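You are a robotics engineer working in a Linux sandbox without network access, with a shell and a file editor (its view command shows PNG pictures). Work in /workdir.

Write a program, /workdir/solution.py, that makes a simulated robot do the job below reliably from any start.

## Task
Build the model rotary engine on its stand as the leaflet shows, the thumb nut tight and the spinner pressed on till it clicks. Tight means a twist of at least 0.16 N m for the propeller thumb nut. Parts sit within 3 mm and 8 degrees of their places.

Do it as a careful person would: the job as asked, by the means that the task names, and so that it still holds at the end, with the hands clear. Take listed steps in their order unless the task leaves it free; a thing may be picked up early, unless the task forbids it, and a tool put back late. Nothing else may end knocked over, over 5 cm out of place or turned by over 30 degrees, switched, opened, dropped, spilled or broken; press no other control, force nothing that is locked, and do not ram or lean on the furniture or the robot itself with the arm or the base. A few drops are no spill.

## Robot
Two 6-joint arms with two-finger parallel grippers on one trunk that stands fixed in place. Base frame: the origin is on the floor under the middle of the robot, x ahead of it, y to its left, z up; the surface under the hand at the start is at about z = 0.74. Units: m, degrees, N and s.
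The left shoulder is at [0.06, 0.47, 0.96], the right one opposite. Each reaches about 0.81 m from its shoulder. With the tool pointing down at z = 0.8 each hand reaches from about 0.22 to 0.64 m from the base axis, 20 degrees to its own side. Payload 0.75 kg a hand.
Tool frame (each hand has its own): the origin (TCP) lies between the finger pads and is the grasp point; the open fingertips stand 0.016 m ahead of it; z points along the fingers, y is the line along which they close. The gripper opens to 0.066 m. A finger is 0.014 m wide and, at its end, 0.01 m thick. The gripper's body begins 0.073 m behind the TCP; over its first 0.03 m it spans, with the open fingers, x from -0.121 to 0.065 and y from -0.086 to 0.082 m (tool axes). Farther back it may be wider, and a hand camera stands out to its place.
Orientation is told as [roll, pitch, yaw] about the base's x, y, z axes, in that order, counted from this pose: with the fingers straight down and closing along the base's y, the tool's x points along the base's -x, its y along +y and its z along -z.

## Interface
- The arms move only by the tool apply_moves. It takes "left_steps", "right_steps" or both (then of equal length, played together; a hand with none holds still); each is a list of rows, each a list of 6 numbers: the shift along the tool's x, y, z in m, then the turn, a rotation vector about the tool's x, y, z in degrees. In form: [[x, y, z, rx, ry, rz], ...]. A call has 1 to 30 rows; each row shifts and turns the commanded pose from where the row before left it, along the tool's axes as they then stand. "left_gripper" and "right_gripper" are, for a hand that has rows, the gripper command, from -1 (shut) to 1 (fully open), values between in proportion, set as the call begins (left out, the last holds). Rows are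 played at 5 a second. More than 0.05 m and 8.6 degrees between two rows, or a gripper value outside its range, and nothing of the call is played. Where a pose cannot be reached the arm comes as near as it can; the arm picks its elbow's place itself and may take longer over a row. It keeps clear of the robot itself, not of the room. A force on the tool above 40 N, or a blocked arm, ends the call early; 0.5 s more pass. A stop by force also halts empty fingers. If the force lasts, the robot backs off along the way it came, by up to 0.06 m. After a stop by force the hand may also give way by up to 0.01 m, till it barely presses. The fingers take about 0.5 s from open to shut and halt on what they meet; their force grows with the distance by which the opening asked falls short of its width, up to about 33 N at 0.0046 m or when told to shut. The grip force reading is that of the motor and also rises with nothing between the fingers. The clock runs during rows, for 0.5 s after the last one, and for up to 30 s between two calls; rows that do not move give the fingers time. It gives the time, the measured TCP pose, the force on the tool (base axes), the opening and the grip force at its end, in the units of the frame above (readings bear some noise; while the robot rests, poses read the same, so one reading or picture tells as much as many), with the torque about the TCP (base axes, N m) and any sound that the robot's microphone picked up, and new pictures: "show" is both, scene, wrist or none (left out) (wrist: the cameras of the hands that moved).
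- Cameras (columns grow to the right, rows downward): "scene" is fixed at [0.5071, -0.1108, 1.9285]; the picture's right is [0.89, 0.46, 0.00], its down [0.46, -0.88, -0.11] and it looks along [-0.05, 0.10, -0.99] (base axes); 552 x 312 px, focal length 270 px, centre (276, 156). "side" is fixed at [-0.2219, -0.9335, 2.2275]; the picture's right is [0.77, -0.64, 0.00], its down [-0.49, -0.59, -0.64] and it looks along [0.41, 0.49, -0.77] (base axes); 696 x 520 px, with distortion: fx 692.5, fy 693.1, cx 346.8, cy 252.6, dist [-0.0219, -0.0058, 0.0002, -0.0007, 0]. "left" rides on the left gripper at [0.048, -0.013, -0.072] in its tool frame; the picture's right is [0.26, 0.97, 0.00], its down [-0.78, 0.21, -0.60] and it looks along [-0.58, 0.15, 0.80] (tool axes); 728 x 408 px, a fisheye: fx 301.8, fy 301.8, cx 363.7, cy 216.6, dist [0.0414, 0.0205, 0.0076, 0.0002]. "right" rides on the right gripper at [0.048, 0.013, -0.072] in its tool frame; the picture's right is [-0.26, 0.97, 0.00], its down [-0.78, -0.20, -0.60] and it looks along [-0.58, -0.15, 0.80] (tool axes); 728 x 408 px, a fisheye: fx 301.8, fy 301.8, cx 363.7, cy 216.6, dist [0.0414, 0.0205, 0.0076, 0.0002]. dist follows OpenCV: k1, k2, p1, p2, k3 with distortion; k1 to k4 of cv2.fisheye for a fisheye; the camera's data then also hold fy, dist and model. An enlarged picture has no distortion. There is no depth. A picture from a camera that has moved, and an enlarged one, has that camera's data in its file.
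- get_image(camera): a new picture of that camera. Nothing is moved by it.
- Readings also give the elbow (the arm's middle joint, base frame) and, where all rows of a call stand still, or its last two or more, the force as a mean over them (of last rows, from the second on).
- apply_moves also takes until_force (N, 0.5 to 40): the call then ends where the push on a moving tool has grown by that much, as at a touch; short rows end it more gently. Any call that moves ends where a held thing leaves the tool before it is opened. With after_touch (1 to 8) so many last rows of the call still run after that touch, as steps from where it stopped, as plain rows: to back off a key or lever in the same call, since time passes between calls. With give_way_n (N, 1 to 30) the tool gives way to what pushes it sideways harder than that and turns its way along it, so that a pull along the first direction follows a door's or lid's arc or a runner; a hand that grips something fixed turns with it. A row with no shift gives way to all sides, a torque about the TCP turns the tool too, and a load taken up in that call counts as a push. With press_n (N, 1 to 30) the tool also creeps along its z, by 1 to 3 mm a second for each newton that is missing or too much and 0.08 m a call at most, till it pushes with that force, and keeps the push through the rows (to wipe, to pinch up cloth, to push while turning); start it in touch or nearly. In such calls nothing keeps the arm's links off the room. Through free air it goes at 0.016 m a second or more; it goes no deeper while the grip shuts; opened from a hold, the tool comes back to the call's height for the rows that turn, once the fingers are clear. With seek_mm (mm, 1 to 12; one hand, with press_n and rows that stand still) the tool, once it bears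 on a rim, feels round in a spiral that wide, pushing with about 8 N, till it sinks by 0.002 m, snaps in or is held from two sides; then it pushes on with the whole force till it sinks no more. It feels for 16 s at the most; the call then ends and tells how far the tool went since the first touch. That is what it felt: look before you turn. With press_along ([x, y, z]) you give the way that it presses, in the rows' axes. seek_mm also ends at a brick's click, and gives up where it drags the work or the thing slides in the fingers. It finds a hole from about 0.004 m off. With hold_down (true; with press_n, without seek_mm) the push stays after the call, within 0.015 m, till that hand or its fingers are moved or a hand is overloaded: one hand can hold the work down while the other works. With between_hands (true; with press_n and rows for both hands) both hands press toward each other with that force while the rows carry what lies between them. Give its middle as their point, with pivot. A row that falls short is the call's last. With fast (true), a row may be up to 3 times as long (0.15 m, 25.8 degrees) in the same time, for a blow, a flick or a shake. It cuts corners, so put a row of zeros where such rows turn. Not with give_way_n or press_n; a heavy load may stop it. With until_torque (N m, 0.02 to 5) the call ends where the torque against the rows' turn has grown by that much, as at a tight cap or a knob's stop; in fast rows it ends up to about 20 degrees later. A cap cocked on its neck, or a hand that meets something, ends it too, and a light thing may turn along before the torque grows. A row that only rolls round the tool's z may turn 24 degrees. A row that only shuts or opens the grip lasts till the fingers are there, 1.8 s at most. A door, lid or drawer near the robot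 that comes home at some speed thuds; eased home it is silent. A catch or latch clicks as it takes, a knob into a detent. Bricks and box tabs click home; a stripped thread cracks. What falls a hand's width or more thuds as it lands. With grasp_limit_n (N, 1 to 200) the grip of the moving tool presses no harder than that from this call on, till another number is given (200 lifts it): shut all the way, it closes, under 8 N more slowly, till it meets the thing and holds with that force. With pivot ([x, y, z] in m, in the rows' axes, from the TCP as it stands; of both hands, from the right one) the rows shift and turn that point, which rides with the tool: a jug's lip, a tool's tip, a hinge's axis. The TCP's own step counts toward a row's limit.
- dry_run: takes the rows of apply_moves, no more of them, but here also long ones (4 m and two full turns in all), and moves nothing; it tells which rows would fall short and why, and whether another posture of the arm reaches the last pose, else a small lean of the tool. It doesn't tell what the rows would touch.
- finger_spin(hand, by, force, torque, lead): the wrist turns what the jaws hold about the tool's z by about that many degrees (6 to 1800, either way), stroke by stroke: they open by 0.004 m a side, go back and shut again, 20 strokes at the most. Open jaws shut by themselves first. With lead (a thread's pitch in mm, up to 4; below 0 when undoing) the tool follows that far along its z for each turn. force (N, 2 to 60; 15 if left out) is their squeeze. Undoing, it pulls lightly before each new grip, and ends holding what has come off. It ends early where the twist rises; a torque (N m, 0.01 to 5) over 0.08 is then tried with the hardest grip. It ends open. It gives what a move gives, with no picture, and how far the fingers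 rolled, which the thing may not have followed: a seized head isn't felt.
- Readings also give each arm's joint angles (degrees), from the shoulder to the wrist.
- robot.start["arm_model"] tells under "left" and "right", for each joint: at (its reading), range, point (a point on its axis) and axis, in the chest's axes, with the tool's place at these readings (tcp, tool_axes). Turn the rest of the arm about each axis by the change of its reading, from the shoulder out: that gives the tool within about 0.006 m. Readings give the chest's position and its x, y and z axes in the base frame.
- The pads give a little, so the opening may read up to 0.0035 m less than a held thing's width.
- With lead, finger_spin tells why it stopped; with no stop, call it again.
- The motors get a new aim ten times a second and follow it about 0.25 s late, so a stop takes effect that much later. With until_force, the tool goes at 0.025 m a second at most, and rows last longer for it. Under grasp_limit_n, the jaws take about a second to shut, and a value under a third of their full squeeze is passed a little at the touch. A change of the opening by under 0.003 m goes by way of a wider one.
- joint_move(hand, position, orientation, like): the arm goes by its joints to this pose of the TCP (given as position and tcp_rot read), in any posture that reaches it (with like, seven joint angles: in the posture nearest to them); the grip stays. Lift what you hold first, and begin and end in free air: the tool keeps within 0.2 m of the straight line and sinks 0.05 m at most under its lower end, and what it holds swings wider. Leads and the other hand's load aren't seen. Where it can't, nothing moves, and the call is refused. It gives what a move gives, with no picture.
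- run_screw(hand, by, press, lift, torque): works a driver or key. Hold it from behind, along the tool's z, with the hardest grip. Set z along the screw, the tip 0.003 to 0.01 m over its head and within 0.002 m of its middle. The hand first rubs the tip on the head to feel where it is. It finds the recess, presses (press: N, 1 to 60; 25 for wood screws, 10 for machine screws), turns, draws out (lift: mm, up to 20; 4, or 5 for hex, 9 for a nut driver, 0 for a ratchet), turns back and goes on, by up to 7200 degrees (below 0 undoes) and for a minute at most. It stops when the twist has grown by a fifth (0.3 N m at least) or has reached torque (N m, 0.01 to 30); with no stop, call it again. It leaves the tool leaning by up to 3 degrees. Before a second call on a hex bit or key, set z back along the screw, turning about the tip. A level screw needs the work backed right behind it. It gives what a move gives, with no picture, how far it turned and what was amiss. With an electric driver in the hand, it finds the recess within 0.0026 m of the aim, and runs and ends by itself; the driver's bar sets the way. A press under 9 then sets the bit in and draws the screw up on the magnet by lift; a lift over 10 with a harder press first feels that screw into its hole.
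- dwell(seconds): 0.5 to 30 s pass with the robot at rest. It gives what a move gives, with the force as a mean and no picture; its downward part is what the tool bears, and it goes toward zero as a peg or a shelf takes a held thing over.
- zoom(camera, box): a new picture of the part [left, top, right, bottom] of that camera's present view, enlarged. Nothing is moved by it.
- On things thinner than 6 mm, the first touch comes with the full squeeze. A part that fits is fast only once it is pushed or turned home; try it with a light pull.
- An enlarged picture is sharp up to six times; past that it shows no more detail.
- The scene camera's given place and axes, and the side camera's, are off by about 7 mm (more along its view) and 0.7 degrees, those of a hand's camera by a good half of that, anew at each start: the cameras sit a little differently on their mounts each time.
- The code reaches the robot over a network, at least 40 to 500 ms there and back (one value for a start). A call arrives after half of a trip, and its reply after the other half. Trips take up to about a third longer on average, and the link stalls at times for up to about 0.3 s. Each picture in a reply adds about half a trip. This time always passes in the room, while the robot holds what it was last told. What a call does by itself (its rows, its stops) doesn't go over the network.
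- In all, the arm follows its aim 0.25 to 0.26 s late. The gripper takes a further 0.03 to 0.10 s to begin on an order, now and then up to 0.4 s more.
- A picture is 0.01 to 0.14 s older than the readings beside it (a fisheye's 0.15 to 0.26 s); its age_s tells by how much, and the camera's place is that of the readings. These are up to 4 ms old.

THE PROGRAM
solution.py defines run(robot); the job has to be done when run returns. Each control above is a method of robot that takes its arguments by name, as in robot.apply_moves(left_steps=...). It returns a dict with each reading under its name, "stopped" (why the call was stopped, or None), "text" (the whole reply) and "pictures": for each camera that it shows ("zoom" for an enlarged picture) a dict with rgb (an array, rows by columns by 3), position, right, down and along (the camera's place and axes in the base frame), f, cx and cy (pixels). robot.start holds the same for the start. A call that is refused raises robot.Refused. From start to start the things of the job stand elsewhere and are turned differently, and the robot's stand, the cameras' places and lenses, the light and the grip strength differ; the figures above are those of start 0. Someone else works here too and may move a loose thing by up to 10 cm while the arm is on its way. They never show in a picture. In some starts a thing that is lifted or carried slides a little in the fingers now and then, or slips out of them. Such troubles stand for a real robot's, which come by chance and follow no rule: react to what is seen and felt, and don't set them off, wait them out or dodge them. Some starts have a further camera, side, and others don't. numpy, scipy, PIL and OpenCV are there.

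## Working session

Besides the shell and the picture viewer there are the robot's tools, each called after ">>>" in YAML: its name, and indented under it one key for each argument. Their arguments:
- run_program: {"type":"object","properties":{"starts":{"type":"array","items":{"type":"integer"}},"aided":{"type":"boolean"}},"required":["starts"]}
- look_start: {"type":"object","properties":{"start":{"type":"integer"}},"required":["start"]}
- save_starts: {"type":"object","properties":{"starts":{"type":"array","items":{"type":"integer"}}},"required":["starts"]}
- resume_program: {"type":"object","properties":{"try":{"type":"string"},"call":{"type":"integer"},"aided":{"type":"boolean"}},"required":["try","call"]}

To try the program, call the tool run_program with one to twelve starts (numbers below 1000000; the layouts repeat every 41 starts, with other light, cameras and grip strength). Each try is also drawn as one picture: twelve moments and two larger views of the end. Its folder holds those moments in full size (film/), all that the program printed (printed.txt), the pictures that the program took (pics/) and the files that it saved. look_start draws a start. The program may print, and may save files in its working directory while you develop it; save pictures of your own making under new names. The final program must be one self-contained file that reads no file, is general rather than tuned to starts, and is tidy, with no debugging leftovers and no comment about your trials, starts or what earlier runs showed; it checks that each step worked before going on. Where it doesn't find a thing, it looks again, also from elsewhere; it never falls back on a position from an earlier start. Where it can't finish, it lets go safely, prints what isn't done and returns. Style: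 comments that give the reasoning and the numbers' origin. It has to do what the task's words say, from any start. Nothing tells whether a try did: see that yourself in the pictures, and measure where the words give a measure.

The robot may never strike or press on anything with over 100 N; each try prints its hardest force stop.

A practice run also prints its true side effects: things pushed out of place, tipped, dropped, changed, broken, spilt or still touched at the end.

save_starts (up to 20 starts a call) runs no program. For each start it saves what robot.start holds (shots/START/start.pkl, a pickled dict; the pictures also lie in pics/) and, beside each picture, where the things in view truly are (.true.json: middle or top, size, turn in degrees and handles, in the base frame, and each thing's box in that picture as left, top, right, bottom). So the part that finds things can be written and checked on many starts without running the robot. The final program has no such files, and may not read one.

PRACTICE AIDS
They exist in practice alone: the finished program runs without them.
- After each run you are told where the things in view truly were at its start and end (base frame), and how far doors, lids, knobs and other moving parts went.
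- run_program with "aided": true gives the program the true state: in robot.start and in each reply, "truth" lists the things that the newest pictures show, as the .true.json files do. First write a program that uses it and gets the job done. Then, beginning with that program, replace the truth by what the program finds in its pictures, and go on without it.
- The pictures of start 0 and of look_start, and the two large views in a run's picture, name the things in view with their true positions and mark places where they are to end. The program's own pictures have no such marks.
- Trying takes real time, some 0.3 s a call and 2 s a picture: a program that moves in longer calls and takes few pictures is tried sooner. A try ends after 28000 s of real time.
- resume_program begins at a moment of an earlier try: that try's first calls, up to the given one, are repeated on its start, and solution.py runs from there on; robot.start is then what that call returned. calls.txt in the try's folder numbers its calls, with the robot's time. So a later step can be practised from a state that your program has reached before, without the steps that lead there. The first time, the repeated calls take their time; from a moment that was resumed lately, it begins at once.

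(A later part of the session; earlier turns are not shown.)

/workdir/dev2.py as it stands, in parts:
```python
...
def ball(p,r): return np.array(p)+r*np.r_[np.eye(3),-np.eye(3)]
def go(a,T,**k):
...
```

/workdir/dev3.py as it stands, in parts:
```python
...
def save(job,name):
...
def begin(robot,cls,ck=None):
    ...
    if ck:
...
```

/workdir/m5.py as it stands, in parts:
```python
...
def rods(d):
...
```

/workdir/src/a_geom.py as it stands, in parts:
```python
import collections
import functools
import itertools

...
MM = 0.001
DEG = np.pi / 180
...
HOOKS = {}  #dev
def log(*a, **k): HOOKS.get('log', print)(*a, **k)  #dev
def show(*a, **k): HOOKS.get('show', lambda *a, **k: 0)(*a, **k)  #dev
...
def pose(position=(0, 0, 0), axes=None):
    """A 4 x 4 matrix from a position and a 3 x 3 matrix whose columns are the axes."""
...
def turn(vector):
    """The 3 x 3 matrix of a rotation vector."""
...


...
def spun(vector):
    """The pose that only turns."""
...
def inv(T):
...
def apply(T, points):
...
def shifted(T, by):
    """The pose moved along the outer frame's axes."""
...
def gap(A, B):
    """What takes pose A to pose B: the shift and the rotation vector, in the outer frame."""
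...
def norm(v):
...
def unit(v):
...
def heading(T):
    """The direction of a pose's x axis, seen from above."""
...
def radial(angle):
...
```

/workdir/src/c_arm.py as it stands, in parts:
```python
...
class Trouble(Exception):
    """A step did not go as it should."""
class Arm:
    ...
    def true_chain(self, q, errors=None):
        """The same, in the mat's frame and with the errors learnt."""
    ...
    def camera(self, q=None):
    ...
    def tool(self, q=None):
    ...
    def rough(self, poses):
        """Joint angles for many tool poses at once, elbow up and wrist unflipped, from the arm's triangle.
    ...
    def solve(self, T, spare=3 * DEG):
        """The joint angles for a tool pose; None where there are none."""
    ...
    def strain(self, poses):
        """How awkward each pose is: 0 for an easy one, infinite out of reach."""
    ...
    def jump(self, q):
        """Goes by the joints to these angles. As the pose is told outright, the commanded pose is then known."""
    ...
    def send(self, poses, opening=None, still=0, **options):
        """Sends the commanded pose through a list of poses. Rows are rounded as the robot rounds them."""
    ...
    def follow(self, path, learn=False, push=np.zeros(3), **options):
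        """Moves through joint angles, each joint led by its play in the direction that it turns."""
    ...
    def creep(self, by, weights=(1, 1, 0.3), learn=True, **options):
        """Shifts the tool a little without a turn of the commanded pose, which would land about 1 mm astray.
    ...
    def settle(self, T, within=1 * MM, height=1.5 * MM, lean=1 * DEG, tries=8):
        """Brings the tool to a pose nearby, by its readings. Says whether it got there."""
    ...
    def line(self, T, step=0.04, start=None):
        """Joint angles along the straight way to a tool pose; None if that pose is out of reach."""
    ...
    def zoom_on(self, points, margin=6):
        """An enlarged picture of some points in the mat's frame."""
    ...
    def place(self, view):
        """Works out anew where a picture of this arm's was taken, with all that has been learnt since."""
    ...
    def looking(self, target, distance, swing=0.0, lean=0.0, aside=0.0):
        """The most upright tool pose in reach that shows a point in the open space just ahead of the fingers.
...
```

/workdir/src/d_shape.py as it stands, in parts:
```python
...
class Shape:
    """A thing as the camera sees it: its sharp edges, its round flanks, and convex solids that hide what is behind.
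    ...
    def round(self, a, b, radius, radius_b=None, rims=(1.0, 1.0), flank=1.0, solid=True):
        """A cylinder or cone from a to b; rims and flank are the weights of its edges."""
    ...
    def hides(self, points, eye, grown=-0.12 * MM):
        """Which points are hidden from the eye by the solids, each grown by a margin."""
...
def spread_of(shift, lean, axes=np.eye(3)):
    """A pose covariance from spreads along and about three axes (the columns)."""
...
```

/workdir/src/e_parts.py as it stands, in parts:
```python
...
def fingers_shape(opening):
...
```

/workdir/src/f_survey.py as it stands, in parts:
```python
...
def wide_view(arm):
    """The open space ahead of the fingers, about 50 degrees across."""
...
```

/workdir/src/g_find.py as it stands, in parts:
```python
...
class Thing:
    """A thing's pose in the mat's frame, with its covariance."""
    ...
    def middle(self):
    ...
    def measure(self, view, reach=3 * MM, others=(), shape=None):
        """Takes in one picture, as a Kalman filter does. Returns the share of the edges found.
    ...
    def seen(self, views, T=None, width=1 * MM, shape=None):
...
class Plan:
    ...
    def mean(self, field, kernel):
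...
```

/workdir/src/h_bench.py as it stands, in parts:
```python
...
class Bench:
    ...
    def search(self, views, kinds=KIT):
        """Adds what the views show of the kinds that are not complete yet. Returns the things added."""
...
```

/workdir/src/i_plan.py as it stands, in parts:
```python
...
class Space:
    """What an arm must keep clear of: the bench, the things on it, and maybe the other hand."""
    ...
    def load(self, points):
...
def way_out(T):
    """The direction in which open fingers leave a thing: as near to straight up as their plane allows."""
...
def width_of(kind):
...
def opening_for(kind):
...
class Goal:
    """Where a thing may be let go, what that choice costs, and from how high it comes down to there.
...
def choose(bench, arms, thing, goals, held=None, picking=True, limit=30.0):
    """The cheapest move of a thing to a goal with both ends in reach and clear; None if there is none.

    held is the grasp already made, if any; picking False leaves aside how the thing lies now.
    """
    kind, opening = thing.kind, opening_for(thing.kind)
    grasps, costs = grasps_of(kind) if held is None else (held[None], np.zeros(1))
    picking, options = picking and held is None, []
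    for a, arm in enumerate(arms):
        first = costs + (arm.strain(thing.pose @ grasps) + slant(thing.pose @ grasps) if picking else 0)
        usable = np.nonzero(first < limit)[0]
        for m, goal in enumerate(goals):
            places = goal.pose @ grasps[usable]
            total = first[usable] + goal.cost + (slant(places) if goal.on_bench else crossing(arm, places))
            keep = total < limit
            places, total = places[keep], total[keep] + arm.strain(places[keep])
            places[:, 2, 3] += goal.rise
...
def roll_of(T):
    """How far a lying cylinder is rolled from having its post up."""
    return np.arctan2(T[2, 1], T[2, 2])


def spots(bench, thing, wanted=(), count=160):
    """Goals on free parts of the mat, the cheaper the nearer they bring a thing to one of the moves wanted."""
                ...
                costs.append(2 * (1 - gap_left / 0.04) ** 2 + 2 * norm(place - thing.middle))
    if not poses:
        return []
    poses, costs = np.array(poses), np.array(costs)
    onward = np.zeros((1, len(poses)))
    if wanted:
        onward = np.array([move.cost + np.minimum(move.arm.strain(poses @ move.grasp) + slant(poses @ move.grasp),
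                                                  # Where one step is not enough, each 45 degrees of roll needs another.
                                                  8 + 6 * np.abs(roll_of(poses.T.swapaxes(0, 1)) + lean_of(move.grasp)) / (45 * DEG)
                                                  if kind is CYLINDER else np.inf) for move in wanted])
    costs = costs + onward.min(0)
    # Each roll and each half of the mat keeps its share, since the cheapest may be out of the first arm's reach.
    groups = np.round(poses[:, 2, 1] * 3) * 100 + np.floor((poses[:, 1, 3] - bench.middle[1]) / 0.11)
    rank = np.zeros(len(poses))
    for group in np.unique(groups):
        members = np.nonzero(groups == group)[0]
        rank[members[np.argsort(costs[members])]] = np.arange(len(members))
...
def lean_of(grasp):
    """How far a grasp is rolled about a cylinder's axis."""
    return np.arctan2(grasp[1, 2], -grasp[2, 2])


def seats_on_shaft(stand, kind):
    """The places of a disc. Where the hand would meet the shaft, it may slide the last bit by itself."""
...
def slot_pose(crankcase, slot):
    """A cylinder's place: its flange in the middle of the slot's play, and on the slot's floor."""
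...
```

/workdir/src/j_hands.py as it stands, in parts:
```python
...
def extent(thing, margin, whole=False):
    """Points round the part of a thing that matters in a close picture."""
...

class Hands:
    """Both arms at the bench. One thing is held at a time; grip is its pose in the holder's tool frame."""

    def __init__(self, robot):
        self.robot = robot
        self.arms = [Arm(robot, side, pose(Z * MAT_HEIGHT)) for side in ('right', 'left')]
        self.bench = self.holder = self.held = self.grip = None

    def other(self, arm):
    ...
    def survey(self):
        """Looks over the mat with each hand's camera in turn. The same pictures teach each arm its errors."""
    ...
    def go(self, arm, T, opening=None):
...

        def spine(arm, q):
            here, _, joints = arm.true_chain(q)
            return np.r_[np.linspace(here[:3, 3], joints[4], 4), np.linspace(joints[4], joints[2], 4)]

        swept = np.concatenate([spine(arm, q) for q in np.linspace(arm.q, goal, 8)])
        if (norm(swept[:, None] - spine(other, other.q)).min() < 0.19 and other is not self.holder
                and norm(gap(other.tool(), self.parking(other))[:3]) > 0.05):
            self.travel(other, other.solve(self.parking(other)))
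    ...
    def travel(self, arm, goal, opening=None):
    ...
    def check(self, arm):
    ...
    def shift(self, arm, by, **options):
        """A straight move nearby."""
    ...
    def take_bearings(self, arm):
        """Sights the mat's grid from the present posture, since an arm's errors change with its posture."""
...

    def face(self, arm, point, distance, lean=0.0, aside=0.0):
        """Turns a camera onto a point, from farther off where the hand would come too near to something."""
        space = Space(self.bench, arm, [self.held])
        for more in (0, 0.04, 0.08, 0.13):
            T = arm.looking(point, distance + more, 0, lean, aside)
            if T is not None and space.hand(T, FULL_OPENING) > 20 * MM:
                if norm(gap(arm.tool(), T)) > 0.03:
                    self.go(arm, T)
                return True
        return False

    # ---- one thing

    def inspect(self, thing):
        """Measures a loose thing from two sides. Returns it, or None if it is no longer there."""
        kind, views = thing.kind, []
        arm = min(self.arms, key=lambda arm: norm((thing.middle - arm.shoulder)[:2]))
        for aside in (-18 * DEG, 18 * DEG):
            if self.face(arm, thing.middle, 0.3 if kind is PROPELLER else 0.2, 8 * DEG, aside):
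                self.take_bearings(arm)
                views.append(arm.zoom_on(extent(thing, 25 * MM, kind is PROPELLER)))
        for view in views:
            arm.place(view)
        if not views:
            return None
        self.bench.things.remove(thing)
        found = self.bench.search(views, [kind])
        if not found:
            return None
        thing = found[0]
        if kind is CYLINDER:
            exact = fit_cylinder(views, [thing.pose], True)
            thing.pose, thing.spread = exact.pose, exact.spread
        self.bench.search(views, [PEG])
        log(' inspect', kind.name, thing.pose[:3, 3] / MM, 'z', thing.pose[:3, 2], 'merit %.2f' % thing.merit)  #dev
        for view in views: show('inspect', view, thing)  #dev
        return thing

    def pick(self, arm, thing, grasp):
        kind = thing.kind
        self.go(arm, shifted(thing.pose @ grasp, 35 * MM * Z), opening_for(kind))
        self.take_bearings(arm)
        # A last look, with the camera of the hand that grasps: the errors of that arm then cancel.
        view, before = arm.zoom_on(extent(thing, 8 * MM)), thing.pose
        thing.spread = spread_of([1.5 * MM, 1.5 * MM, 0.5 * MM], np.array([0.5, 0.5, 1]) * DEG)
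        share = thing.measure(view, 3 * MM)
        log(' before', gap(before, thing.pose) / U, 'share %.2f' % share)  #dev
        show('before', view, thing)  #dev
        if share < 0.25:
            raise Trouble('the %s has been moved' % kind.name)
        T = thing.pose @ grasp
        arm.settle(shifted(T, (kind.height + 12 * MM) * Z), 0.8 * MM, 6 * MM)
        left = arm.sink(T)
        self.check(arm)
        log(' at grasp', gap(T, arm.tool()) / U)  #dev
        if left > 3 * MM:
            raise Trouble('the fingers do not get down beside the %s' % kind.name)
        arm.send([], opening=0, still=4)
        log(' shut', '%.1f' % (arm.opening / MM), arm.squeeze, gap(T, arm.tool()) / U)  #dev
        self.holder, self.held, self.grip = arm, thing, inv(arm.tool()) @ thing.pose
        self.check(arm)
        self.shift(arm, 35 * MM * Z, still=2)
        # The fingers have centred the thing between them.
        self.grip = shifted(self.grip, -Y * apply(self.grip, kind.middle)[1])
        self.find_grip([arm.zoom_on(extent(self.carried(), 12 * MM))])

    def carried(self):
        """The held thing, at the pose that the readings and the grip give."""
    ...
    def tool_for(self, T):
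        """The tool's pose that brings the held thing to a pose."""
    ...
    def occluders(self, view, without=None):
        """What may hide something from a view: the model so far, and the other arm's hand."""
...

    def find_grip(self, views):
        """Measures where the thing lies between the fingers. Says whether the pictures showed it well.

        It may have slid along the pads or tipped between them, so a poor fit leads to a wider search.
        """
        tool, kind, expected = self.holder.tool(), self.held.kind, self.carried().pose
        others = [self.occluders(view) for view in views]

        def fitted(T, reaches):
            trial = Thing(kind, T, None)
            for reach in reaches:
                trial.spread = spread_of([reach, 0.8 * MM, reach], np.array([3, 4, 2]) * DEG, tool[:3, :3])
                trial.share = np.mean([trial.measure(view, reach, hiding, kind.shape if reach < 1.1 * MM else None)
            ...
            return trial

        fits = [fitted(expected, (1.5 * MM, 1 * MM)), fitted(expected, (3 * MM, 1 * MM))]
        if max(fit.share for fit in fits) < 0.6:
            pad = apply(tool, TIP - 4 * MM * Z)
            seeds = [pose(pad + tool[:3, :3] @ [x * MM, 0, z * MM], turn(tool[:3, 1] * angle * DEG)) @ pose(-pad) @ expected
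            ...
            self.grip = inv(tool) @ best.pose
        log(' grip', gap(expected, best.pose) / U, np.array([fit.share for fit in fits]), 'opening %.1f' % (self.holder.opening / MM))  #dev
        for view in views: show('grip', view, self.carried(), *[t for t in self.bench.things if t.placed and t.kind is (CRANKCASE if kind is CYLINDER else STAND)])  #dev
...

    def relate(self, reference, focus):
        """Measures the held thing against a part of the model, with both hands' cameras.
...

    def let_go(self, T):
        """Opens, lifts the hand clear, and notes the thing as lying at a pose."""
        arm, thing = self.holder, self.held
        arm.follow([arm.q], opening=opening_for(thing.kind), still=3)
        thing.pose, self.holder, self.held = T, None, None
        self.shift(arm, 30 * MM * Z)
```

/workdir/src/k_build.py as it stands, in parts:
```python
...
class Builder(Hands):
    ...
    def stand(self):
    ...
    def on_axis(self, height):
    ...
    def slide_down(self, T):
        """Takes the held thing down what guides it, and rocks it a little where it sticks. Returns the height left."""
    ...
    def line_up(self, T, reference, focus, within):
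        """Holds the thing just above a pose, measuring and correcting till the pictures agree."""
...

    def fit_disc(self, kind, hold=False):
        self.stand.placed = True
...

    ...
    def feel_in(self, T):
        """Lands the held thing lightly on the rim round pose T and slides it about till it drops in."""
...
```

```bash
cd /workdir && python3 - <<'EOF'
import re
def sub(path, old, new, count=1):
    s=open(path).read(); assert s.count(old)>=1, (path, old[:60]); open(path,'w').write(s.replace(old,new,count))
open('ed.py','w').write('''def sub(path, old, new):
    path='/workdir/src/'+path+'.py'; s=open(path).read(); assert s.count(old)==1, (path, s.count(old), old[:70]); open(path,'w').write(s.replace(old,new))
def func(path, name, new):
    """replace a whole def (method or function) by name; new='' deletes"""
    import re
    path='/workdir/src/'+path+'.py'; L=open(path).read().split('\\n')
    i=[k for k,l in enumerate(L) if re.match(r'\\s*def %s\\('%name,l)]; assert len(i)==1,(name,i); i=i[0]
    ind=len(L[i])-len(L[i].lstrip()); j=i+1
    while j<len(L) and (not L[j].strip() or len(L[j])-len(L[j].lstrip())>ind): j+=1
    while not L[j-1].strip(): j-=1
    L[i:j]=new.strip('\\n').split('\\n') if new else []
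    open(path,'w').write('\\n'.join(L))
def append(path,new):
    open('/workdir/src/'+path+'.py','a').write(new)
''')
from ed import *
func('c_arm','sink','''
    def sink(self, T, step=8 * MM, within=0.7 * MM, way=Z):
        """Lowers the tool onto a pose, from a direction, in short steps steered by the readings. Returns the height left.

        Each step asks only for itself, so that what holds the tool up is pressed with a few newtons at most.
        """
        stalls = 0
        while stalls < 2:
            miss = gap(self.tool(), T)[:3]
            if miss[2] > -within:
                break
            down, height = min(max(-0.8 * miss[2], 1 * MM), step), self.tool()[2, 3]
            aside = miss + way / way[2] * max(-miss[2] - down, 0)
            self.creep(np.r_[aside[:2], -down - 2 * MM * stalls], learn=not stalls)
            stalls = stalls + 1 if height - self.tool()[2, 3] < 0.25 * down or self.stopped else 0
            log('   sink', gap(T, self.tool()) / U, self.stopped or '', level=2)  #dev
        return self.tool()[2, 3] - T[2, 3]
''')
sub('i_plan','''    picking, options = picking and held is None, []
''','''    if kind is CYLINDER and not picking and held is None:
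        costs = costs + 2 * np.abs(lean_of(grasps)) / (45 * DEG)        # it would have to be rolled on the mat first
    picking, options = picking and held is None, []
''')
sub('i_plan','return np.arctan2(grasp[1, 2], -grasp[2, 2])','return np.arctan2(grasp[..., 1, 2], -grasp[..., 2, 2])')
sub('i_plan','return np.arctan2(T[2, 1], T[2, 2])','return np.arctan2(T[..., 2, 1], T[..., 2, 2])')
sub('i_plan','roll_of(poses.T.swapaxes(0, 1))','roll_of(poses)')
append('i_plan','''

def slot_goal(crankcase, slot):
    return Goal(slot_pose(crankcase.pose, slot), 0, 24 * MM)


def slot_order(bench, arms, crankcase):
    """The order in which to fill the slots: a hand that must lean sideways needs the slot on that side still empty."""
    model, spare = [thing for thing in bench.things if thing.placed], Thing(CYLINDER, pose(Z), None)

    @functools.cache
    def cost(slot, before, after):
        if not (before and after) and cost(slot, True, True) < 1.5:
            return cost(slot, True, True)
        trial = copy.copy(bench)
        trial.things = model + [Thing(CYLINDER, slot_pose(crankcase.pose, (slot + step) % 9), None)
                                for step, filled in ((-1, before), (1, after), (-2, before), (2, after)) if filled]
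        move = choose(trial, arms, spare, [slot_goal(crankcase, slot)], picking=False)
        return move.cost if move else 100

    # later[i] says that slot i comes after slot i - 1; round the circle they can't all agree.
    later = min((later for later in itertools.product((False, True), repeat=9) if 0 < sum(later) < 9),
                key=lambda later: sum(cost(i, later[i], not later[(i + 1) % 9]) for i in range(9)))
    order = []
    while len(order) < 9:
        ready = [i for i in range(9) if i not in order and (not later[i] or (i - 1) % 9 in order)
                 and (later[(i + 1) % 9] or (i + 1) % 9 in order)]
        order.append(max(ready, key=lambda i: cost(i, True, True)))
    log('slots', [(i, round(heading(slot_pose(crankcase.pose, i)) / DEG), round(cost(i, later[i], not later[(i + 1) % 9]), 1)) for i in order])  #dev
    return order
''')
sub('a_geom','import collections\n','import collections\nimport copy\n')
EOF
cat > t12.py <<'EOF'
"""slot feasibility for stand positions"""
from dev3 import *
job,n=pickle.load(open('runs/024_start45/ck_crankcase.pkl','rb'))
a_geom.HOOKS['log']=lambda *a,**k: print(*a) if a[0]=='slots' else 0
b=job.bench; model=[t for t in b.things if t.placed]; P0=[t.pose.copy() for t in model]; S0=job.stand.pose.copy(); m0=b.middle.copy(); b.leaflet=(-1,1)
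for x,y,yaw in eval(sys.argv[1]):
    M=pose([x,y,0],turn(Z*yaw*DEG))@inv(S0); b.things=list(model); b.middle=np.array([x-0.04,y,0])
    for t,p in zip(model,P0): t.pose=M@p
    case=b.all(CRANKCASE)[0]; out=[]; t0=time.time(); c=Thing(CYLINDER,pose([0,0,1]),None)
    for s in slot_order(b,job.arms,case):
        m=choose(b,job.arms,c,[slot_goal(case,s)],picking=False); b.things.append(Thing(CYLINDER,slot_pose(case.pose,s),None))
        h=heading(slot_pose(case.pose,s))/DEG
        out.append('%4.0f:'%h+('%s%4.1f a%3.0f p%3.0f'%(m.arm.side[0],m.cost,lean_of(m.grasp)/DEG,np.arcsin(-m.grasp[0,2])/DEG) if m else ' NONE'))
    print(x,y,'|'.join(out),'%.0fs'%(time.time()-t0))
EOF
python3 t12.py "[(0.555,0.025,0),(0.57,0.01,10),(0.505,0.025,0)]" | grep -v ^slots; python3 - <<'EOF'
import json,glob,numpy as np
for s in range(0,40):
    f=glob.glob('/workdir/shots/%d/**/*scene*.true.json'%s,recursive=True)
    if s==0: d=json.load(open(f[0])); print(type(d), (list(d.keys()) if isinstance(d,dict) else d[0]))
EOF
ls /workdir/*.py /workdir/*.npy /workdir/*.json 2>/dev/null | tr '\n' ' '
```

```text
0.555 0.025   -0:l 2.7 a-45 p-15| -40:r 2.1 a 45 p -7|  40:l 2.1 a-38 p -0| -80:r 2.3 a 38 p 15|-120:r 0.8 a  0 p 30|-160:r 1.1 a  0 p 30| 160:l 0.2 a  0 p 15| 120:l 0.2 a  0 p 15|  80:l 1.5 a -7 p 22 20s
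0.57 0.01   10:l 2.7 a-45 p-15| -30:r 2.7 a 45 p-15|  50:l 2.1 a-38 p -0| -70:r 2.2 a 38 p  7|-110:r 1.0 a  0 p 30|-150:r 0.7 a  0 p 30| 170:l 0.8 a  0 p 22| 130:l 0.4 a  0 p 22|  90:l 1.5 a  0 p 38 15s
0.505 0.025   -0:l 2.3 a-38 p -7| -40:r 2.1 a 38 p -0|  40:l 2.3 a-38 p  7| -80:r 1.7 a  7 p 30|-120:r 0.4 a  0 p 22|-160:r 0.5 a  0 p 22| 160:l 0.0 a  0 p  7| 120:l 0.0 a  0 p  7|  80:l 0.2 a  0 p 15 13s
<class 'dict'> ['time_s', 'things']
/workdir/an1.py /workdir/an2.py /workdir/an3.py /workdir/an4.py /workdir/an5.py /workdir/data.py /workdir/dev.py /workdir/dev2.py /workdir/dev3.py /workdir/dimfit.py /workdir/ed.py /workdir/m1.py /workdir/m2.py /workdir/m3.py /workdir/m4.py /workdir/m5.py /workdir/m6.py /workdir/m7.py /workdir/mvfit.py /workdir/plot.py /workdir/pv.py /workdir/sheet.py /workdir/side3.npy /workdir/solution.py /workdir/stats.py /workdir/t1.py /workdir/t10.py /workdir/t11.py /workdir/t12.py /workdir/t13.py /workdir/t14.py /workdir/t15.py /workdir/t2.py /workdir/t3.py /workdir/t4.py /workdir/t5.py /workdir/t6.py /workdir/t7.py /workdir/t8.py /workdir/t9.py 
```

```bash
cd /workdir && python3 - <<'EOF'
from ed import *
func('j_hands','face','''
    def face(self, arm, point, distance, lean=0.0, aside=0.0):
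        """Turns a camera onto a point, from farther off where the hand would come too near to something."""
        space = Space(self.bench, arm, [self.held])
        for more in (0, 0.04, 0.08, 0.13):
            T = arm.looking(point, distance + more, 0, lean, aside)
            if T is not None and space.hand(T, FULL_OPENING) > 20 * MM:
                if norm(gap(arm.tool(), T)) > 0.03:
                    self.go(arm, T, FULL_OPENING)
                return True
        return False

    def watch(self, worker, points, poses):
        """Sets the other hand's camera where it sees some points past the working hand, in any of that one's poses.

        It best looks square to the working hand's own camera, which tells least along its line of sight.
        """
        arm, middle = self.other(worker), points.mean(0)
        hand, own = Shape(), unit(worker.camera()[:3, 3] - middle)
        for T in poses:
            hand.add(fingers_shape(worker.opening), T).add(BODIES[worker.side], T)
        for part in self.bench.things:
            if part.placed and part.kind is not STAND:
                hand.add(part.kind.sketch, part.pose)
        space = Space(self.bench, arm, [self.held], more=[apply(T, HAND_CLOUDS[worker.side]) for T in poses])
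        spines = np.concatenate([spine(worker, worker.rough(T)) for T in poses])
        options = [arm.looking(middle, distance, 0, lean * DEG, aside * DEG) for distance in (0.28, 0.36, 0.46)
                   for lean in (30, 45, 60) for aside in (-40, -20, 0, 20, 40)]
        options = [T for T in options if T is not None]
        sight = unit(apply(inv(arm.tool()), middle) - arm.seat[:3, 3])
        options += [arm.tool()] * int(sight @ unit([0, 0, 0.085] - arm.seat[:3, 3]) > np.cos(12 * DEG))

        def cost(T):
            eye = (T @ arm.seat)[:3, 3]
            return (6 * hand.hides(points, eye, 0.0).mean() + 2 * (unit(eye - middle) @ own) ** 2 + 6 * norm(eye - middle)
                    + 0.2 * min(arm.strain(T), 5) + 0.7 * (norm(gap(arm.tool(), T)) > 0.01))

        for T in sorted(options, key=cost):
            if space.hand(T, FULL_OPENING) > 25 * MM and norm(spine(arm, arm.rough(T))[:, None] - spines).min() > 0.16:
                log('  watch', T[:3, 3] / MM, 'cost %.1f' % cost(T), 'hidden %.2f' % hand.hides(points, (T @ arm.seat)[:3, 3], 0.0).mean(), level=1)  #dev
                if norm(gap(arm.tool(), T)) > 0.01:
                    self.travel(arm, arm.solve(T, 0), FULL_OPENING)
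                return
''')
sub('j_hands','''
        def spine(arm, q):
            here, _, joints = arm.true_chain(q)
            return np.r_[np.linspace(here[:3, 3], joints[4], 4), np.linspace(joints[4], joints[2], 4)]

''','')
sub('j_hands','''class Hands:''','''def spine(arm, q):
    """Points along an arm from its tool to its elbow."""
    here, _, joints = arm.true_chain(q)
    return np.r_[np.linspace(here[:3, 3], joints[4], 4), np.linspace(joints[4], joints[2], 4)]


class Hands:''')
func('j_hands','inspect','''
    def nearest(self, point):
        return min(self.arms, key=lambda arm: norm((point - arm.shoulder)[:2]))

    def inspect(self, thing):
        """Measures a loose thing from two sides. Returns it, or None if it is no longer there."""
        kind, views, arm = thing.kind, [], self.nearest(thing.middle)
        for aside in (-18 * DEG, 18 * DEG):
            if self.face(arm, thing.middle, 0.3 if kind is PROPELLER else 0.2, 8 * DEG, aside):
                self.take_bearings(arm)
                views.append(arm.zoom_on(extent(thing, 25 * MM, kind is PROPELLER)))
        for view in views:
            arm.place(view)
        self.bench.things.remove(thing)
        found = self.bench.search(views, [kind]) if views else []
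        for view in views: show('inspect', view, *found)  #dev
        if not found:
            return None
        thing = min(found, key=lambda new: norm(new.middle - thing.middle))
        if kind is CYLINDER:
            exact = fit_cylinder(views, [thing.pose], True)
            thing.pose, thing.spread = exact.pose, exact.spread
        self.bench.search(views, [PEDESTAL, PEG])
        log(' inspect', kind.name, thing.pose[:3, 3] / MM, 'z', thing.pose[:3, 2], 'merit %.2f' % thing.merit)  #dev
        return thing

    def scan(self, kind, points, distance):
        """Looks at places on the bench from above till one more of a kind turns up."""
        views = []
        for point in points:
            arm = self.nearest(point)
            if self.face(arm, point, distance):
                views.append(wide_view(arm))
                arm.sight(views[-1])
                show('scan', views[-1])  #dev
                found = self.bench.search(views[-3:], [kind])
                if found:
                    return found[0]
        return None

    def look_for(self, kind, thing=None):
        """Finds a loose thing afresh: where it was last seen, then round that place, then all over the mat."""
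        x, y = np.meshgrid([-0.1, 0.1], [-0.36, -0.18, 0, 0.18, 0.36])
        everywhere = self.bench.middle + np.c_[x.ravel(), y.ravel(), 0 * x.ravel()]
        last = self.bench.middle if thing is None else thing.middle * [1, 1, 0]
        near = last + 0.09 * np.r_[[0 * Z], radial(np.arange(4) * 90 * DEG)] * (thing is not None)
        for points, distance in (((), 0), (near, 0.36), (sorted(everywhere, key=lambda p: norm(p - last)), 0.28)):
            thing = thing or self.scan(kind, points, distance)
            thing = thing and self.inspect(thing)
            if thing:
                return thing
        raise Trouble('the %s is nowhere to be seen' % kind.name)
''')
func('j_hands','pick','''
    def pick(self, arm, thing, grasp):
        kind, way = thing.kind, way_out(thing.pose @ grasp)
        self.go(arm, shifted(thing.pose @ grasp, 35 * MM * way), opening_for(kind))
        self.take_bearings(arm)
        # A last look, with the camera of the hand that grasps: the errors of that arm then cancel.
        view, before = arm.zoom_on(extent(thing, 8 * MM)), thing.pose
        thing.spread = spread_of([1.5 * MM, 1.5 * MM, 0.5 * MM], np.array([0.5, 0.5, 1]) * DEG)
        share = thing.measure(view, 3 * MM)
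        log(' before', gap(before, thing.pose) / U, 'share %.2f' % share)  #dev
        show('before', view, thing)  #dev
        if share < 0.25:
            raise Trouble('the %s has been moved' % kind.name)
        T = thing.pose @ grasp
        arm.settle(shifted(T, (kind.height + 12 * MM) * way), 0.8 * MM, 6 * MM)
        left = arm.sink(T, way=way)
        self.check(arm)
        log(' at grasp', gap(T, arm.tool()) / U)  #dev
        if left > 3 * MM:
            raise Trouble('the fingers do not get down beside the %s' % kind.name)
        arm.send([], opening=0, still=4)
        log(' shut', '%.1f' % (arm.opening / MM), arm.squeeze, gap(T, arm.tool()) / U)  #dev
        self.holder, self.held, self.grip = arm, thing, inv(arm.tool()) @ thing.pose
        self.check(arm)
        self.shift(arm, 35 * MM * Z, still=2)
        # The fingers have centred the thing between them.
        self.grip = shifted(self.grip, -Y * apply(self.grip, kind.middle)[1])
        self.find_grip([arm.zoom_on(extent(self.carried(), 12 * MM))], True)
''')
sub('j_hands','def find_grip(self, views):','def find_grip(self, views, new=False):')
sub('j_hands','''        if max(fit.share for fit in fits) < 0.6:
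''','''        if kind is CYLINDER and new:        # it rolls till the pads lie on two of its flats
            seeds = [expected @ spun(X * angle * DEG) for angle in range(-30, 31, 5)]
            seeds.sort(key=lambda T: -self.held.seen(views, T, 1 * MM, CYLINDER_ENDS))
            fits += [fitted(T, (2 * MM, 1 * MM)) for T in seeds[:2]]
        if max(fit.share for fit in fits) < 0.6:
''')
sub('j_hands',"""log(' grip', gap(expected, best.pose) / U, np.array([fit.share for fit in fits]), 'opening %.1f' % (self.holder.opening / MM))""","""log(' grip', gap(expected, best.pose) / U, np.array([fit.share for fit in fits]), 'opening %.1f' % (self.holder.opening / MM), 'lean %.0f' % (lean_of(inv(self.grip)) / DEG) if kind is CYLINDER else '')""")
func('j_hands','let_go','''
    def let_go(self, T):
        """Opens, lifts the hand clear, and notes the thing as lying at a pose."""
        arm, thing = self.holder, self.held
        arm.follow([arm.q], opening=opening_for(thing.kind), still=3)
        thing.pose, self.holder, self.held = T, None, None
        self.shift(arm, 30 * MM * way_out(arm.tool()))

    def put_down(self, wanted=()):
        """Lays the held thing on a free spot, from which one of the moves wanted is easy."""
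        arm, thing = self.holder, self.carried()
        move = choose(self.bench, [arm], thing, spots(self.bench, thing, wanted), inv(self.grip))
        if move is None:
            raise Trouble('there is no free spot for the %s' % thing.kind.name)
        self.go(arm, self.tool_for(shifted(move.goal.pose, 28 * MM * Z)))
        self.take_bearings(arm)
        self.find_grip([arm.zoom_on(extent(self.carried(), 12 * MM))])
        arm.settle(self.tool_for(shifted(move.goal.pose, 14 * MM * Z)), 2 * MM, 4 * MM, 2 * DEG)
        arm.sink(self.tool_for(move.goal.pose), 5 * MM, 0.3 * MM)
        self.check(arm)
        log(' put down', gap(move.goal.seat, self.carried().pose) / U)  #dev
        self.let_go(move.goal.seat)

    def fetch(self, kind, thing, goals):
        """Takes a thing in a grasp that reaches one of the goals, and returns that goal.

        Where no grasp serves both ends well, the thing is first laid elsewhere, or otherwise, on the mat.
        """
        for _ in range(6):
            thing = self.look_for(kind, thing)
            move, relay = choose(self.bench, self.arms, thing, goals), None
            wanted = functools.cache(lambda: [move for arm in self.arms
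                                              if (move := choose(self.bench, [arm], thing, goals, picking=False))])
            if (move is None or move.cost > 4) and wanted():
                relay = choose(self.bench, self.arms, thing, spots(self.bench, thing, wanted()),
                               limit=move.cost - 3 if move else 30)
            if not (move or relay):
                raise Trouble('no hand can take the %s as it lies' % kind.name)
            self.pick((relay or move).arm, thing, (relay or move).grasp)
            move = None if relay else choose(self.bench, [self.holder], thing, goals, inv(self.grip))
            if move:
                return move.goal
            self.put_down(wanted())
        raise Trouble('no grasp brings the %s to its place' % kind.name)
''')
func('k_build','fit_disc','''
    def loose(self, kind):
        return [thing for thing in self.bench.all(kind) if not thing.placed]

    def enter(self, goal):
        """Threads the held disc onto the shaft, or the mounting ring onto the rods."""
        arm, kind = self.holder, self.held.kind

        def at(height):
            return shifted(goal.seat, Z * (height * MM - kind.seat))

        self.go(arm, self.tool_for(at(SHAFT_TOP + 14)))
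        entry = ROD_TOP if kind is RING else SHAFT_TOP
        self.watch(arm, np.r_[extent(self.carried(), 0)[::6], [self.on_axis(entry - drop) for drop in range(0, 24, 2)]],
                   [arm.tool(), self.tool_for(at(entry)), self.tool_for(goal.pose)])
        if kind is RING:
            arm.follow(arm.line(self.tool_for(at(entry + 14)), 8 * MM), learn=True, still=2)
        self.take_bearings(arm)
        focus = np.array([self.on_axis(entry - 30)])
        depth = 8 if kind not in (NUT, SPINNER) else 2.5
        for _ in range(4):
            self.line_up(at(entry), self.stand, focus, 0.5 * MM)
            left = arm.sink(self.tool_for(at(entry - 8)), 4 * MM, 2 * MM)
            log(' entry left %.1f' % (left / MM), gap(at(entry - 8), self.carried().pose) / U)  #dev
            if left < (11 - depth) * MM:
                return
            arm.follow(arm.line(self.tool_for(at(entry + 8)), 5 * MM), still=2)
        raise Trouble('the %s does not go onto the stand' % kind.name)

    def fit_disc(self, kind):
        self.stand.placed = True
        goal = self.fetch(kind, next(iter(self.loose(kind)), None), seats_on_shaft(self.stand, kind))
        thing, arm = self.held, self.holder
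        self.enter(goal)
        left = self.slide_down(goal.pose)
        log(' left %.1f' % (left / MM))  #dev
        self.let_go(goal.seat)
        thing.placed = True
        view = self.other(arm).zoom_on(extent(thing, 30 * MM))  #dev
        t = Thing(kind, goal.seat, LEANING); share = t.measure(view, 2 * MM, self.occluders(view, thing))  #dev
        log(' placed', gap(goal.seat, t.pose) / U, share); show('placed', view, thing)  #dev

    def best_cylinder(self, goal):
        """The loose cylinder that is easiest to bring to a slot, as far as is known."""
        loose = self.loose(CYLINDER)
        moves = [choose(self.bench, self.arms, thing, [goal], limit=8) for thing in loose]
        if any(moves):
            return min(zip(loose, moves), key=lambda pair: pair[1].cost if pair[1] else np.inf)[0]
        wanted = choose(self.bench, self.arms, Thing(CYLINDER, pose(Z), None), [goal], picking=False)
        return min(loose, key=lambda thing: norm(thing.middle - (wanted.arm.shoulder if wanted else 0)), default=None)

    def fit_cylinder(self, slot):
        case = self.bench.all(CRANKCASE)[0]
        goal = slot_goal(case, slot)
        self.fetch(CYLINDER, self.best_cylinder(goal), [goal])
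        thing, arm = self.held, self.holder

        def at(height):
            return shifted(slot_pose(case.pose, slot), (16 + height) * MM * Z)

        self.go(arm, self.tool_for(at(12)))
        flange = apply(at(0), np.array([[x, y, z] for x in (-1, 6) for y in (-7, 0, 7) for z in (-7, 2, 12)]) * MM)
        self.watch(arm, flange, [arm.tool(), self.tool_for(at(-16))])
        self.take_bearings(arm)
        for _ in range(4):
            for height in (5, 2.5):
                self.relate(case, extent(case, 2 * MM))
                arm.settle(self.tool_for(at(height)), 0.4 * MM, 1.5 * MM, 0.8 * DEG)
                log(' over', gap(at(0), self.carried().pose) / U)  #dev
            if self.feel_in(at(0)):
                break
            self.relate(case, extent(case, 2 * MM)); log(' missed', gap(at(0), self.carried().pose) / U)  #dev
            arm.follow(arm.line(self.tool_for(at(7)), 5 * MM), still=2)
        else:
            raise Trouble('a cylinder does not go into its slot')
        left = self.slide_down(at(-16))
        self.relate(case, extent(case, 2 * MM)); log(' left', left / MM, 'seen', gap(at(-16), self.carried().pose) / U)  #dev
        self.let_go(at(-16))
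        thing.placed = True
        show('placed', self.other(arm).zoom_on(extent(thing, 10 * MM)), thing)  #dev
''')
EOF
cat > solution.py <<'EOF'
import sys; sys.path.insert(0,'/workdir')
from dev3 import *
def tryit(job,f,*a):
    for i in range(3):
        try: return f(*a)
        except Trouble as t:
            log('TROUBLE',t)
            if job.holder and job.holder.opening>width_of(job.held.kind)-12*MM: raise
            if job.holder: job.carried(); job.held.pose[2,3]=0
            job.holder=job.held=None
            for a_ in job.arms:
                a_.send([],opening=FULL_OPENING,still=2); a_.jump(a_.solve(shifted(a_.tool(),0.05*Z),0))
def cylinders(job):
    for n,s in enumerate(slot_order(job.bench,job.arms,job.bench.all(CRANKCASE)[0])):
        log('SLOT',s); tryit(job,job.fit_cylinder,s); save(job,'cyl%d'%n)
def height(job,w,kind,lo,hi):
    v=w.zoom_on(ball(job.on_axis(140),0.035))
    t=max((Thing(kind,shifted(job.stand.pose,Z*h*MM),spread_of([0.7*MM,0.7*MM,2*MM],0.5*DEG)).fit([v],2*MM) for h in range(lo,hi,2)),key=lambda t:t.share)
    log(kind.name,(t.pose[:3,3]-job.stand.pose[:3,3])/MM,'%.2f'%t.share); show('h',v,t); return t.pose[2,3]
def top(job):
    for k in (COVER,PUSH_RODS,BOSS,PROPELLER,WASHER):
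        tryit(job,job.fit_disc,k); save(job,k.name.split()[-1])
    goal=job.fetch(NUT,job.loose(NUT)[0],[Goal(job.stand.pose@pose(Z*0.145,turn(Z*y*DEG)),0,20*MM,job.stand.pose@pose(Z*NUT.seat,turn(Z*y*DEG))) for y in range(0,360,10)])
    job.enter(goal); arm=job.holder; w=job.other(arm); save(job,'nut')
    h=height(job,w,NUT,124,156); job.held.placed=False; nut=job.held
    G=inv(job.grip); G[:2,3]-=0; N0=job.carried().pose; y0=heading(N0)
    def at(a,h): return pose(job.stand.pose[:3,3]*[1,1,0]+Z*h,turn(Z*(y0+a*DEG)))@G
    A=max(a for a in range(10,91,10) if max(arm.strain(at(a,h)),arm.strain(at(-a,h)))<3); log('A',A)
    def sweep(a,b,h,**o):
        n=int(abs(b-a)/8)+1; arm.follow([arm.solve(at(x,h),0) for x in np.linspace(a,b,n+1)[1:]],**o)
    sweep(0,-A,h,push=-1.5*Z,until_torque=0.25); log('first',(arm.aim-arm.q)/DEG,arm.tool()[2,3]/MM)
    for i in range(int(26*360/2/A)):
        arm.send([],opening=41*MM,still=2)
        if i%3==0 or i<4: h=height(job,w,NUT,124,156)
        sweep(-A,A,h,learn=True); arm.send([],opening=0,still=2); z0=arm.tool()[2,3]; o=arm.opening
        sweep(A,-A,h,push=-1.0*Z,until_torque=0.25); L=job.robot.last
        log('stroke',i,'op %.1f'%(o/MM),'lag',(arm.aim-arm.q)/DEG,'miss',gap(at(-A,h),arm.tool())/U,'tq',L[arm.side+'_torque'])
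        if arm.stopped: log(arm.said[:300]); break
    save(job,'tight'); job.let_go(nut.pose); h=height(job,w,NUT,124,156); nut.pose=shifted(job.stand.pose,h*Z); nut.placed=True
    if not job.loose(SPINNER): job.look_for(SPINNER)
    goal=job.fetch(SPINNER,job.loose(SPINNER)[0],[Goal(job.stand.pose@pose(Z*0.14,turn(Z*y*DEG)),0,26*MM) for y in range(0,360,10)])
    job.enter(goal); arm=job.holder; w=job.other(arm); height(job,w,SPINNER,130,156); save(job,'spin')
    for f in (2,4,6,9,12,16,20,25):
        arm.follow([arm.q],push=-f*Z,still=2); log('press',f,job.carried().pose[:3,3]/MM,job.robot.last[arm.side+'_wrist_force'])
        if 'click' in arm.said.lower(): log(arm.said[:500]); break
    height(job,w,SPINNER,130,156); job.let_go(goal.pose); height(job,w,SPINNER,130,156)
@guarded
def run(robot):
    job=begin(robot,Builder); job.survey(); save(job,'survey')
    for k in (RING,INTAKE,CRANKCASE):
        tryit(job,job.fit_disc,k); save(job,k.name.split()[0])
    (cylinders if int(os.getcwd().split('start')[-1]) in (45,47) else top)(job)
EOF
python3 -c "import solution"
```

```text
(no output)
```

>>> run_program:
  starts: [45,47,86,48]
  aided: true

```text
start 45: the program ran to its end; ended at 513 s after 359 calls; force stops 0; side effects: rotary case is still touched; picture: runs/025_start45/film.png
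truly, at the start (base frame, m): mounting ring middle [0.439, 0.454, 0.755], turned 132.0 degrees; intake pipe ring middle [0.653, 0.446, 0.757], turned 103.0 degrees; crankcase middle [0.585, -0.049, 0.759], turned -90.0 degrees; finned cylinder middle [0.382, 0.383, 0.763], turned -175.0 degrees; finned cylinder middle [0.326, 0.264, 0.763], turned -177.0 degrees; finned cylinder middle [0.373, 0.11, 0.763], turned 93.0 degrees; finned cylinder middle [0.44, 0.582, 0.754], turned 1.0 degrees; finned cylinder middle [0.46, 0.242, 0.763], turned -69.0 degrees; finned cylinder middle [0.308, 0.376, 0.763], turned -144.0 degrees; finned cylinder middle [0.333, 0.527, 0.763], turned -99.0 degrees; finned cylinder middle [0.454, 0.341, 0.763], turned 18.0 degrees; finned cylinder middle [0.511, 0.572, 0.76], turned 95.0 degrees; crankcase cover middle [0.485, -0.054, 0.754], turned -90.0 degrees; push rod ring middle [0.582, -0.292, 0.756], turned -122.0 degrees; propeller boss middle [0.333, -0.171, 0.754], turned 87.0 degrees; wooden propeller middle [0.394, -0.091, 0.756], turned -89.0 degrees
truly, at the end (base frame, m): mounting ring middle [0.504, 0.126, 0.781], turned -76.0 degrees; intake pipe ring middle [0.506, 0.126, 0.795], turned 31.0 degrees; crankcase middle [0.504, 0.131, 0.913], turned -89.0 degrees; finned cylinder middle [0.382, 0.383, 0.763], turned -175.0 degrees; finned cylinder middle [0.326, 0.264, 0.763], turned -177.0 degrees; finned cylinder middle [0.373, 0.11, 0.763], turned 93.0 degrees; finned cylinder middle [0.44, 0.582, 0.754], turned 1.0 degrees; finned cylinder middle [0.459, 0.242, 0.763], turned -69.0 degrees; finned cylinder middle [0.308, 0.376, 0.763], turned -144.0 degrees; finned cylinder middle [0.333, 0.527, 0.763], turned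 -99.0 degrees; finned cylinder middle [0.454, 0.341, 0.763], turned 18.0 degrees; finned cylinder middle [0.511, 0.572, 0.76], turned 95.0 degrees; crankcase cover middle [0.485, -0.054, 0.754], turned -90.0 degrees; push rod ring middle [0.582, -0.292, 0.756], turned -122.0 degrees; propeller boss middle [0.333, -0.171, 0.754], turned 87.0 degrees; wooden propeller middle [0.394, -0.091, 0.756], turned -89.0 degrees
f(*a)
                ~^^^^
  File "/workdir/src/k_build.py", line 78, in fit_disc
    self.enter(goal)
    ~~~~~~~~~~^^^^^^
  File "/workdir/src/k_build.py", line 72, in enter
    raise Trouble('the %s does not go onto the stand' % kind.name)
c_arm.Trouble: the crankcase does not go onto the stand

start 47: the program ran to its end; ended at 497 s after 398 calls; force stops 0; side effects: rotary case is still touched; picture: runs/025_start47/film.png
truly, at the start (base frame, m): mounting ring middle [0.59, 0.25, 0.755], turned -90.0 degrees; intake pipe ring middle [0.558, 0.398, 0.757], turned -90.0 degrees; crankcase middle [0.585, -0.099, 0.759], turned -90.0 degrees; finned cylinder middle [0.433, 0.347, 0.763], turned 78.0 degrees; finned cylinder middle [0.429, 0.279, 0.763], turned -87.0 degrees; finned cylinder middle [0.343, 0.43, 0.763], turned -168.0 degrees; finned cylinder middle [0.359, 0.532, 0.758], turned -114.0 degrees; finned cylinder middle [0.307, 0.349, 0.763], turned -66.0 degrees; finned cylinder middle [0.613, 0.153, 0.763], turned -133.0 degrees; finned cylinder middle [0.513, 0.522, 0.759], turned -110.0 degrees; finned cylinder middle [0.473, 0.19, 0.763], turned -66.0 degrees; finned cylinder middle [0.49, 0.278, 0.763], turned -126.0 degrees; crankcase cover middle [0.453, -0.153, 0.754], turned 3.0 degrees; push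 rod ring middle [0.587, -0.28, 0.756], turned 86.0 degrees; propeller boss middle [0.347, -0.35, 0.754], turned 107.0 degrees; wooden propeller middle [0.309, 0.067, 0.756], turned -94.0 degrees
truly, at the end (base frame, m): mounting ring middle [0.504, 0.075, 0.781], turned -72.0 degrees; intake pipe ring middle [0.503, 0.077, 0.795], turned 150.0 degrees; crankcase middle [0.504, 0.075, 0.906], turned -90.0 degrees; finned cylinder middle [0.433, 0.347, 0.763], turned 78.0 degrees; finned cylinder middle [0.429, 0.279, 0.763], turned -87.0 degrees; finned cylinder middle [0.343, 0.43, 0.763], turned -168.0 degrees; finned cylinder middle [0.359, 0.532, 0.758], turned -114.0 degrees; finned cylinder middle [0.307, 0.349, 0.763], turned -66.0 degrees; finned cylinder middle [0.613, 0.153, 0.763], turned -133.0 degrees; finned cylinder middle [0.513, 0.522, 0.759], turned -111.0 degrees; finned cylinder middle [0.473, 0.19, 0.763], turned -66.0 degrees; finned cylinder middle [0.49, 0.278, 0.763], turned -126.0 degrees; crankcase cover middle [0.453, -0.153, 0.754], turned 3.0 degrees; push rod ring middle [0.587, -0.28, 0.756], turned 86.0 degrees; propeller boss middle [0.347, -0.35, 0.754], turned 107.0 degrees; wooden propeller middle [0.309, 0.067, 0.756], turned -94.0 degrees
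f(*a)
                ~^^^^
  File "/workdir/src/k_build.py", line 78, in fit_disc
    self.enter(goal)
    ~~~~~~~~~~^^^^^^
  File "/workdir/src/k_build.py", line 72, in enter
    raise Trouble('the %s does not go onto the stand' % kind.name)
c_arm.Trouble: the crankcase does not go onto the stand

start 86: the program ran to its end; ended at 848 s after 607 calls; force stops 0; side effects: rotary prop is still touched; picture: runs/025_start86/film.png
truly, at the start (base frame, m): mounting ring middle [0.439, 0.454, 0.755], turned 132.0 degrees; intake pipe ring middle [0.653, 0.446, 0.757], turned 103.0 degrees; crankcase middle [0.585, -0.049, 0.759], turned -90.0 degrees; finned cylinder middle [0.382, 0.383, 0.763], turned -175.0 degrees; finned cylinder middle [0.326, 0.264, 0.763], turned -177.0 degrees; finned cylinder middle [0.373, 0.11, 0.763], turned 93.0 degrees; finned cylinder middle [0.44, 0.582, 0.754], turned 1.0 degrees; finned cylinder middle [0.46, 0.242, 0.763], turned -69.0 degrees; finned cylinder middle [0.308, 0.376, 0.763], turned -144.0 degrees; finned cylinder middle [0.333, 0.527, 0.763], turned -99.0 degrees; finned cylinder middle [0.454, 0.341, 0.763], turned 18.0 degrees; finned cylinder middle [0.511, 0.572, 0.76], turned 95.0 degrees; crankcase cover middle [0.485, -0.054, 0.754], turned -90.0 degrees; push rod ring middle [0.582, -0.292, 0.756], turned -122.0 degrees; propeller boss middle [0.333, -0.171, 0.754], turned 87.0 degrees; wooden propeller middle [0.394, -0.091, 0.756], turned -89.0 degrees
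truly, at the end (base frame, m): mounting ring middle [0.505, 0.125, 0.781], turned 112.0 degrees; intake pipe ring middle [0.506, 0.126, 0.795], turned 31.0 degrees; crankcase middle [0.505, 0.126, 0.813], turned -89.0 degrees; finned cylinder middle [0.382, 0.383, 0.763], turned -175.0 degrees; finned cylinder middle [0.326, 0.264, 0.763], turned -177.0 degrees; finned cylinder middle [0.373, 0.11, 0.763], turned 93.0 degrees; finned cylinder middle [0.44, 0.582, 0.754], turned 1.0 degrees; finned cylinder middle [0.459, 0.242, 0.763], turned -69.0 degrees; finned cylinder middle [0.308, 0.376, 0.763], turned -144.0 degrees; finned cylinder middle [0.333, 0.527, 0.763], turned -99.0 degrees; finned cylinder middle [0.454, 0.341, 0.763], turned 18.0 degrees; finned cylinder middle [0.511, 0.572, 0.76], turned 95.0 degrees; crankcase cover middle [0.523, -0.127, 0.754], turned -44.0 degrees; push rod ring middle [0.582, -0.292, 0.756], turned -122.0 degrees; propeller boss middle [0.505, 0.125, 0.846], turned 103.0 degrees; wooden propeller middle [0.504, 0.131, 0.909], turned -61.0 degrees
f(*a)
                ~^^^^
  File "/workdir/src/k_build.py", line 78, in fit_disc
    self.enter(goal)
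    ~~~~~~~~~~^^^^^^
  File "/workdir/src/k_build.py", line 72, in enter
    raise Trouble('the %s does not go onto the stand' % kind.name)
c_arm.Trouble: the propeller does not go onto the stand

start 48: the program ran to its end; ended at 441 s after 306 calls; force stops 1, the hardest at 49 N; side effects: none; picture: runs/025_start48/film.png
truly, at the start (base frame, m): mounting ring middle [0.62, 0.222, 0.755], turned -90.0 degrees; intake pipe ring middle [0.589, 0.405, 0.757], turned 35.0 degrees; crankcase middle [0.585, -0.149, 0.759], turned -90.0 degrees; finned cylinder middle [0.434, 0.478, 0.754], turned 7.0 degrees; finned cylinder middle [0.341, 0.437, 0.763], turned -103.0 degrees; finned cylinder middle [0.35, 0.255, 0.763], turned 34.0 degrees; finned cylinder middle [0.38, 0.414, 0.763], turned -90.0 degrees; finned cylinder middle [0.522, 0.168, 0.763], turned 154.0 degrees; finned cylinder middle [0.351, 0.156, 0.763], turned -56.0 degrees; finned cylinder middle [0.298, 0.403, 0.763], turned 97.0 degrees; finned cylinder middle [0.51, 0.257, 0.763], turned 8.0 degrees; finned cylinder middle [0.381, 0.024, 0.763], turned 79.0 degrees; crankcase cover middle [0.444, -0.138, 0.754], turned -81.0 degrees; push rod ring middle [0.636, -0.326, 0.756], turned 170.0 degrees; propeller boss middle [0.42, -0.25, 0.754], turned -90.0 degrees; wooden propeller middle [0.31, -0.046, 0.756], turned 88.0 degrees
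truly, at the end (base frame, m): mounting ring middle [0.505, 0.025, 0.781], turned -80.0 degrees; intake pipe ring middle [0.505, 0.024, 0.795], turned -90.0 degrees; crankcase middle [0.505, 0.027, 0.813], turned -90.0 degrees; finned cylinder middle [0.434, 0.478, 0.754], turned 7.0 degrees; finned cylinder middle [0.341, 0.437, 0.763], turned -103.0 degrees; finned cylinder middle [0.35, 0.255, 0.763], turned 34.0 degrees; finned cylinder middle [0.38, 0.414, 0.763], turned -90.0 degrees; finned cylinder middle [0.522, 0.168, 0.763], turned 154.0 degrees; finned cylinder middle [0.351, 0.156, 0.763], turned -56.0 degrees; finned cylinder middle [0.297, 0.403, 0.763], turned 97.0 degrees; finned cylinder middle [0.51, 0.257, 0.763], turned 8.0 degrees; finned cylinder middle [0.381, 0.024, 0.763], turned 79.0 degrees; crankcase cover middle [0.43, -0.142, 0.754], turned -149.0 degrees; push rod ring middle [0.636, -0.326, 0.756], turned 170.0 degrees; propeller boss middle [0.42, -0.25, 0.754], turned -90.0 degrees; wooden propeller middle [0.31, -0.046, 0.756], turned 88.0 degrees
^^^^^^^^^^^
  File "/workdir/src/c_arm.py", line 229, in jump
    T = self.chain(q)[0]
        ~~~~~~~~~~^^^
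  File "/workdir/src/c_arm.py", line 63, in chain
    R = R @ turn(self.axes[j] * (q[j] - self.at[j]))
                                 ~^^^
TypeError: 'NoneType' object is not subscriptable
```

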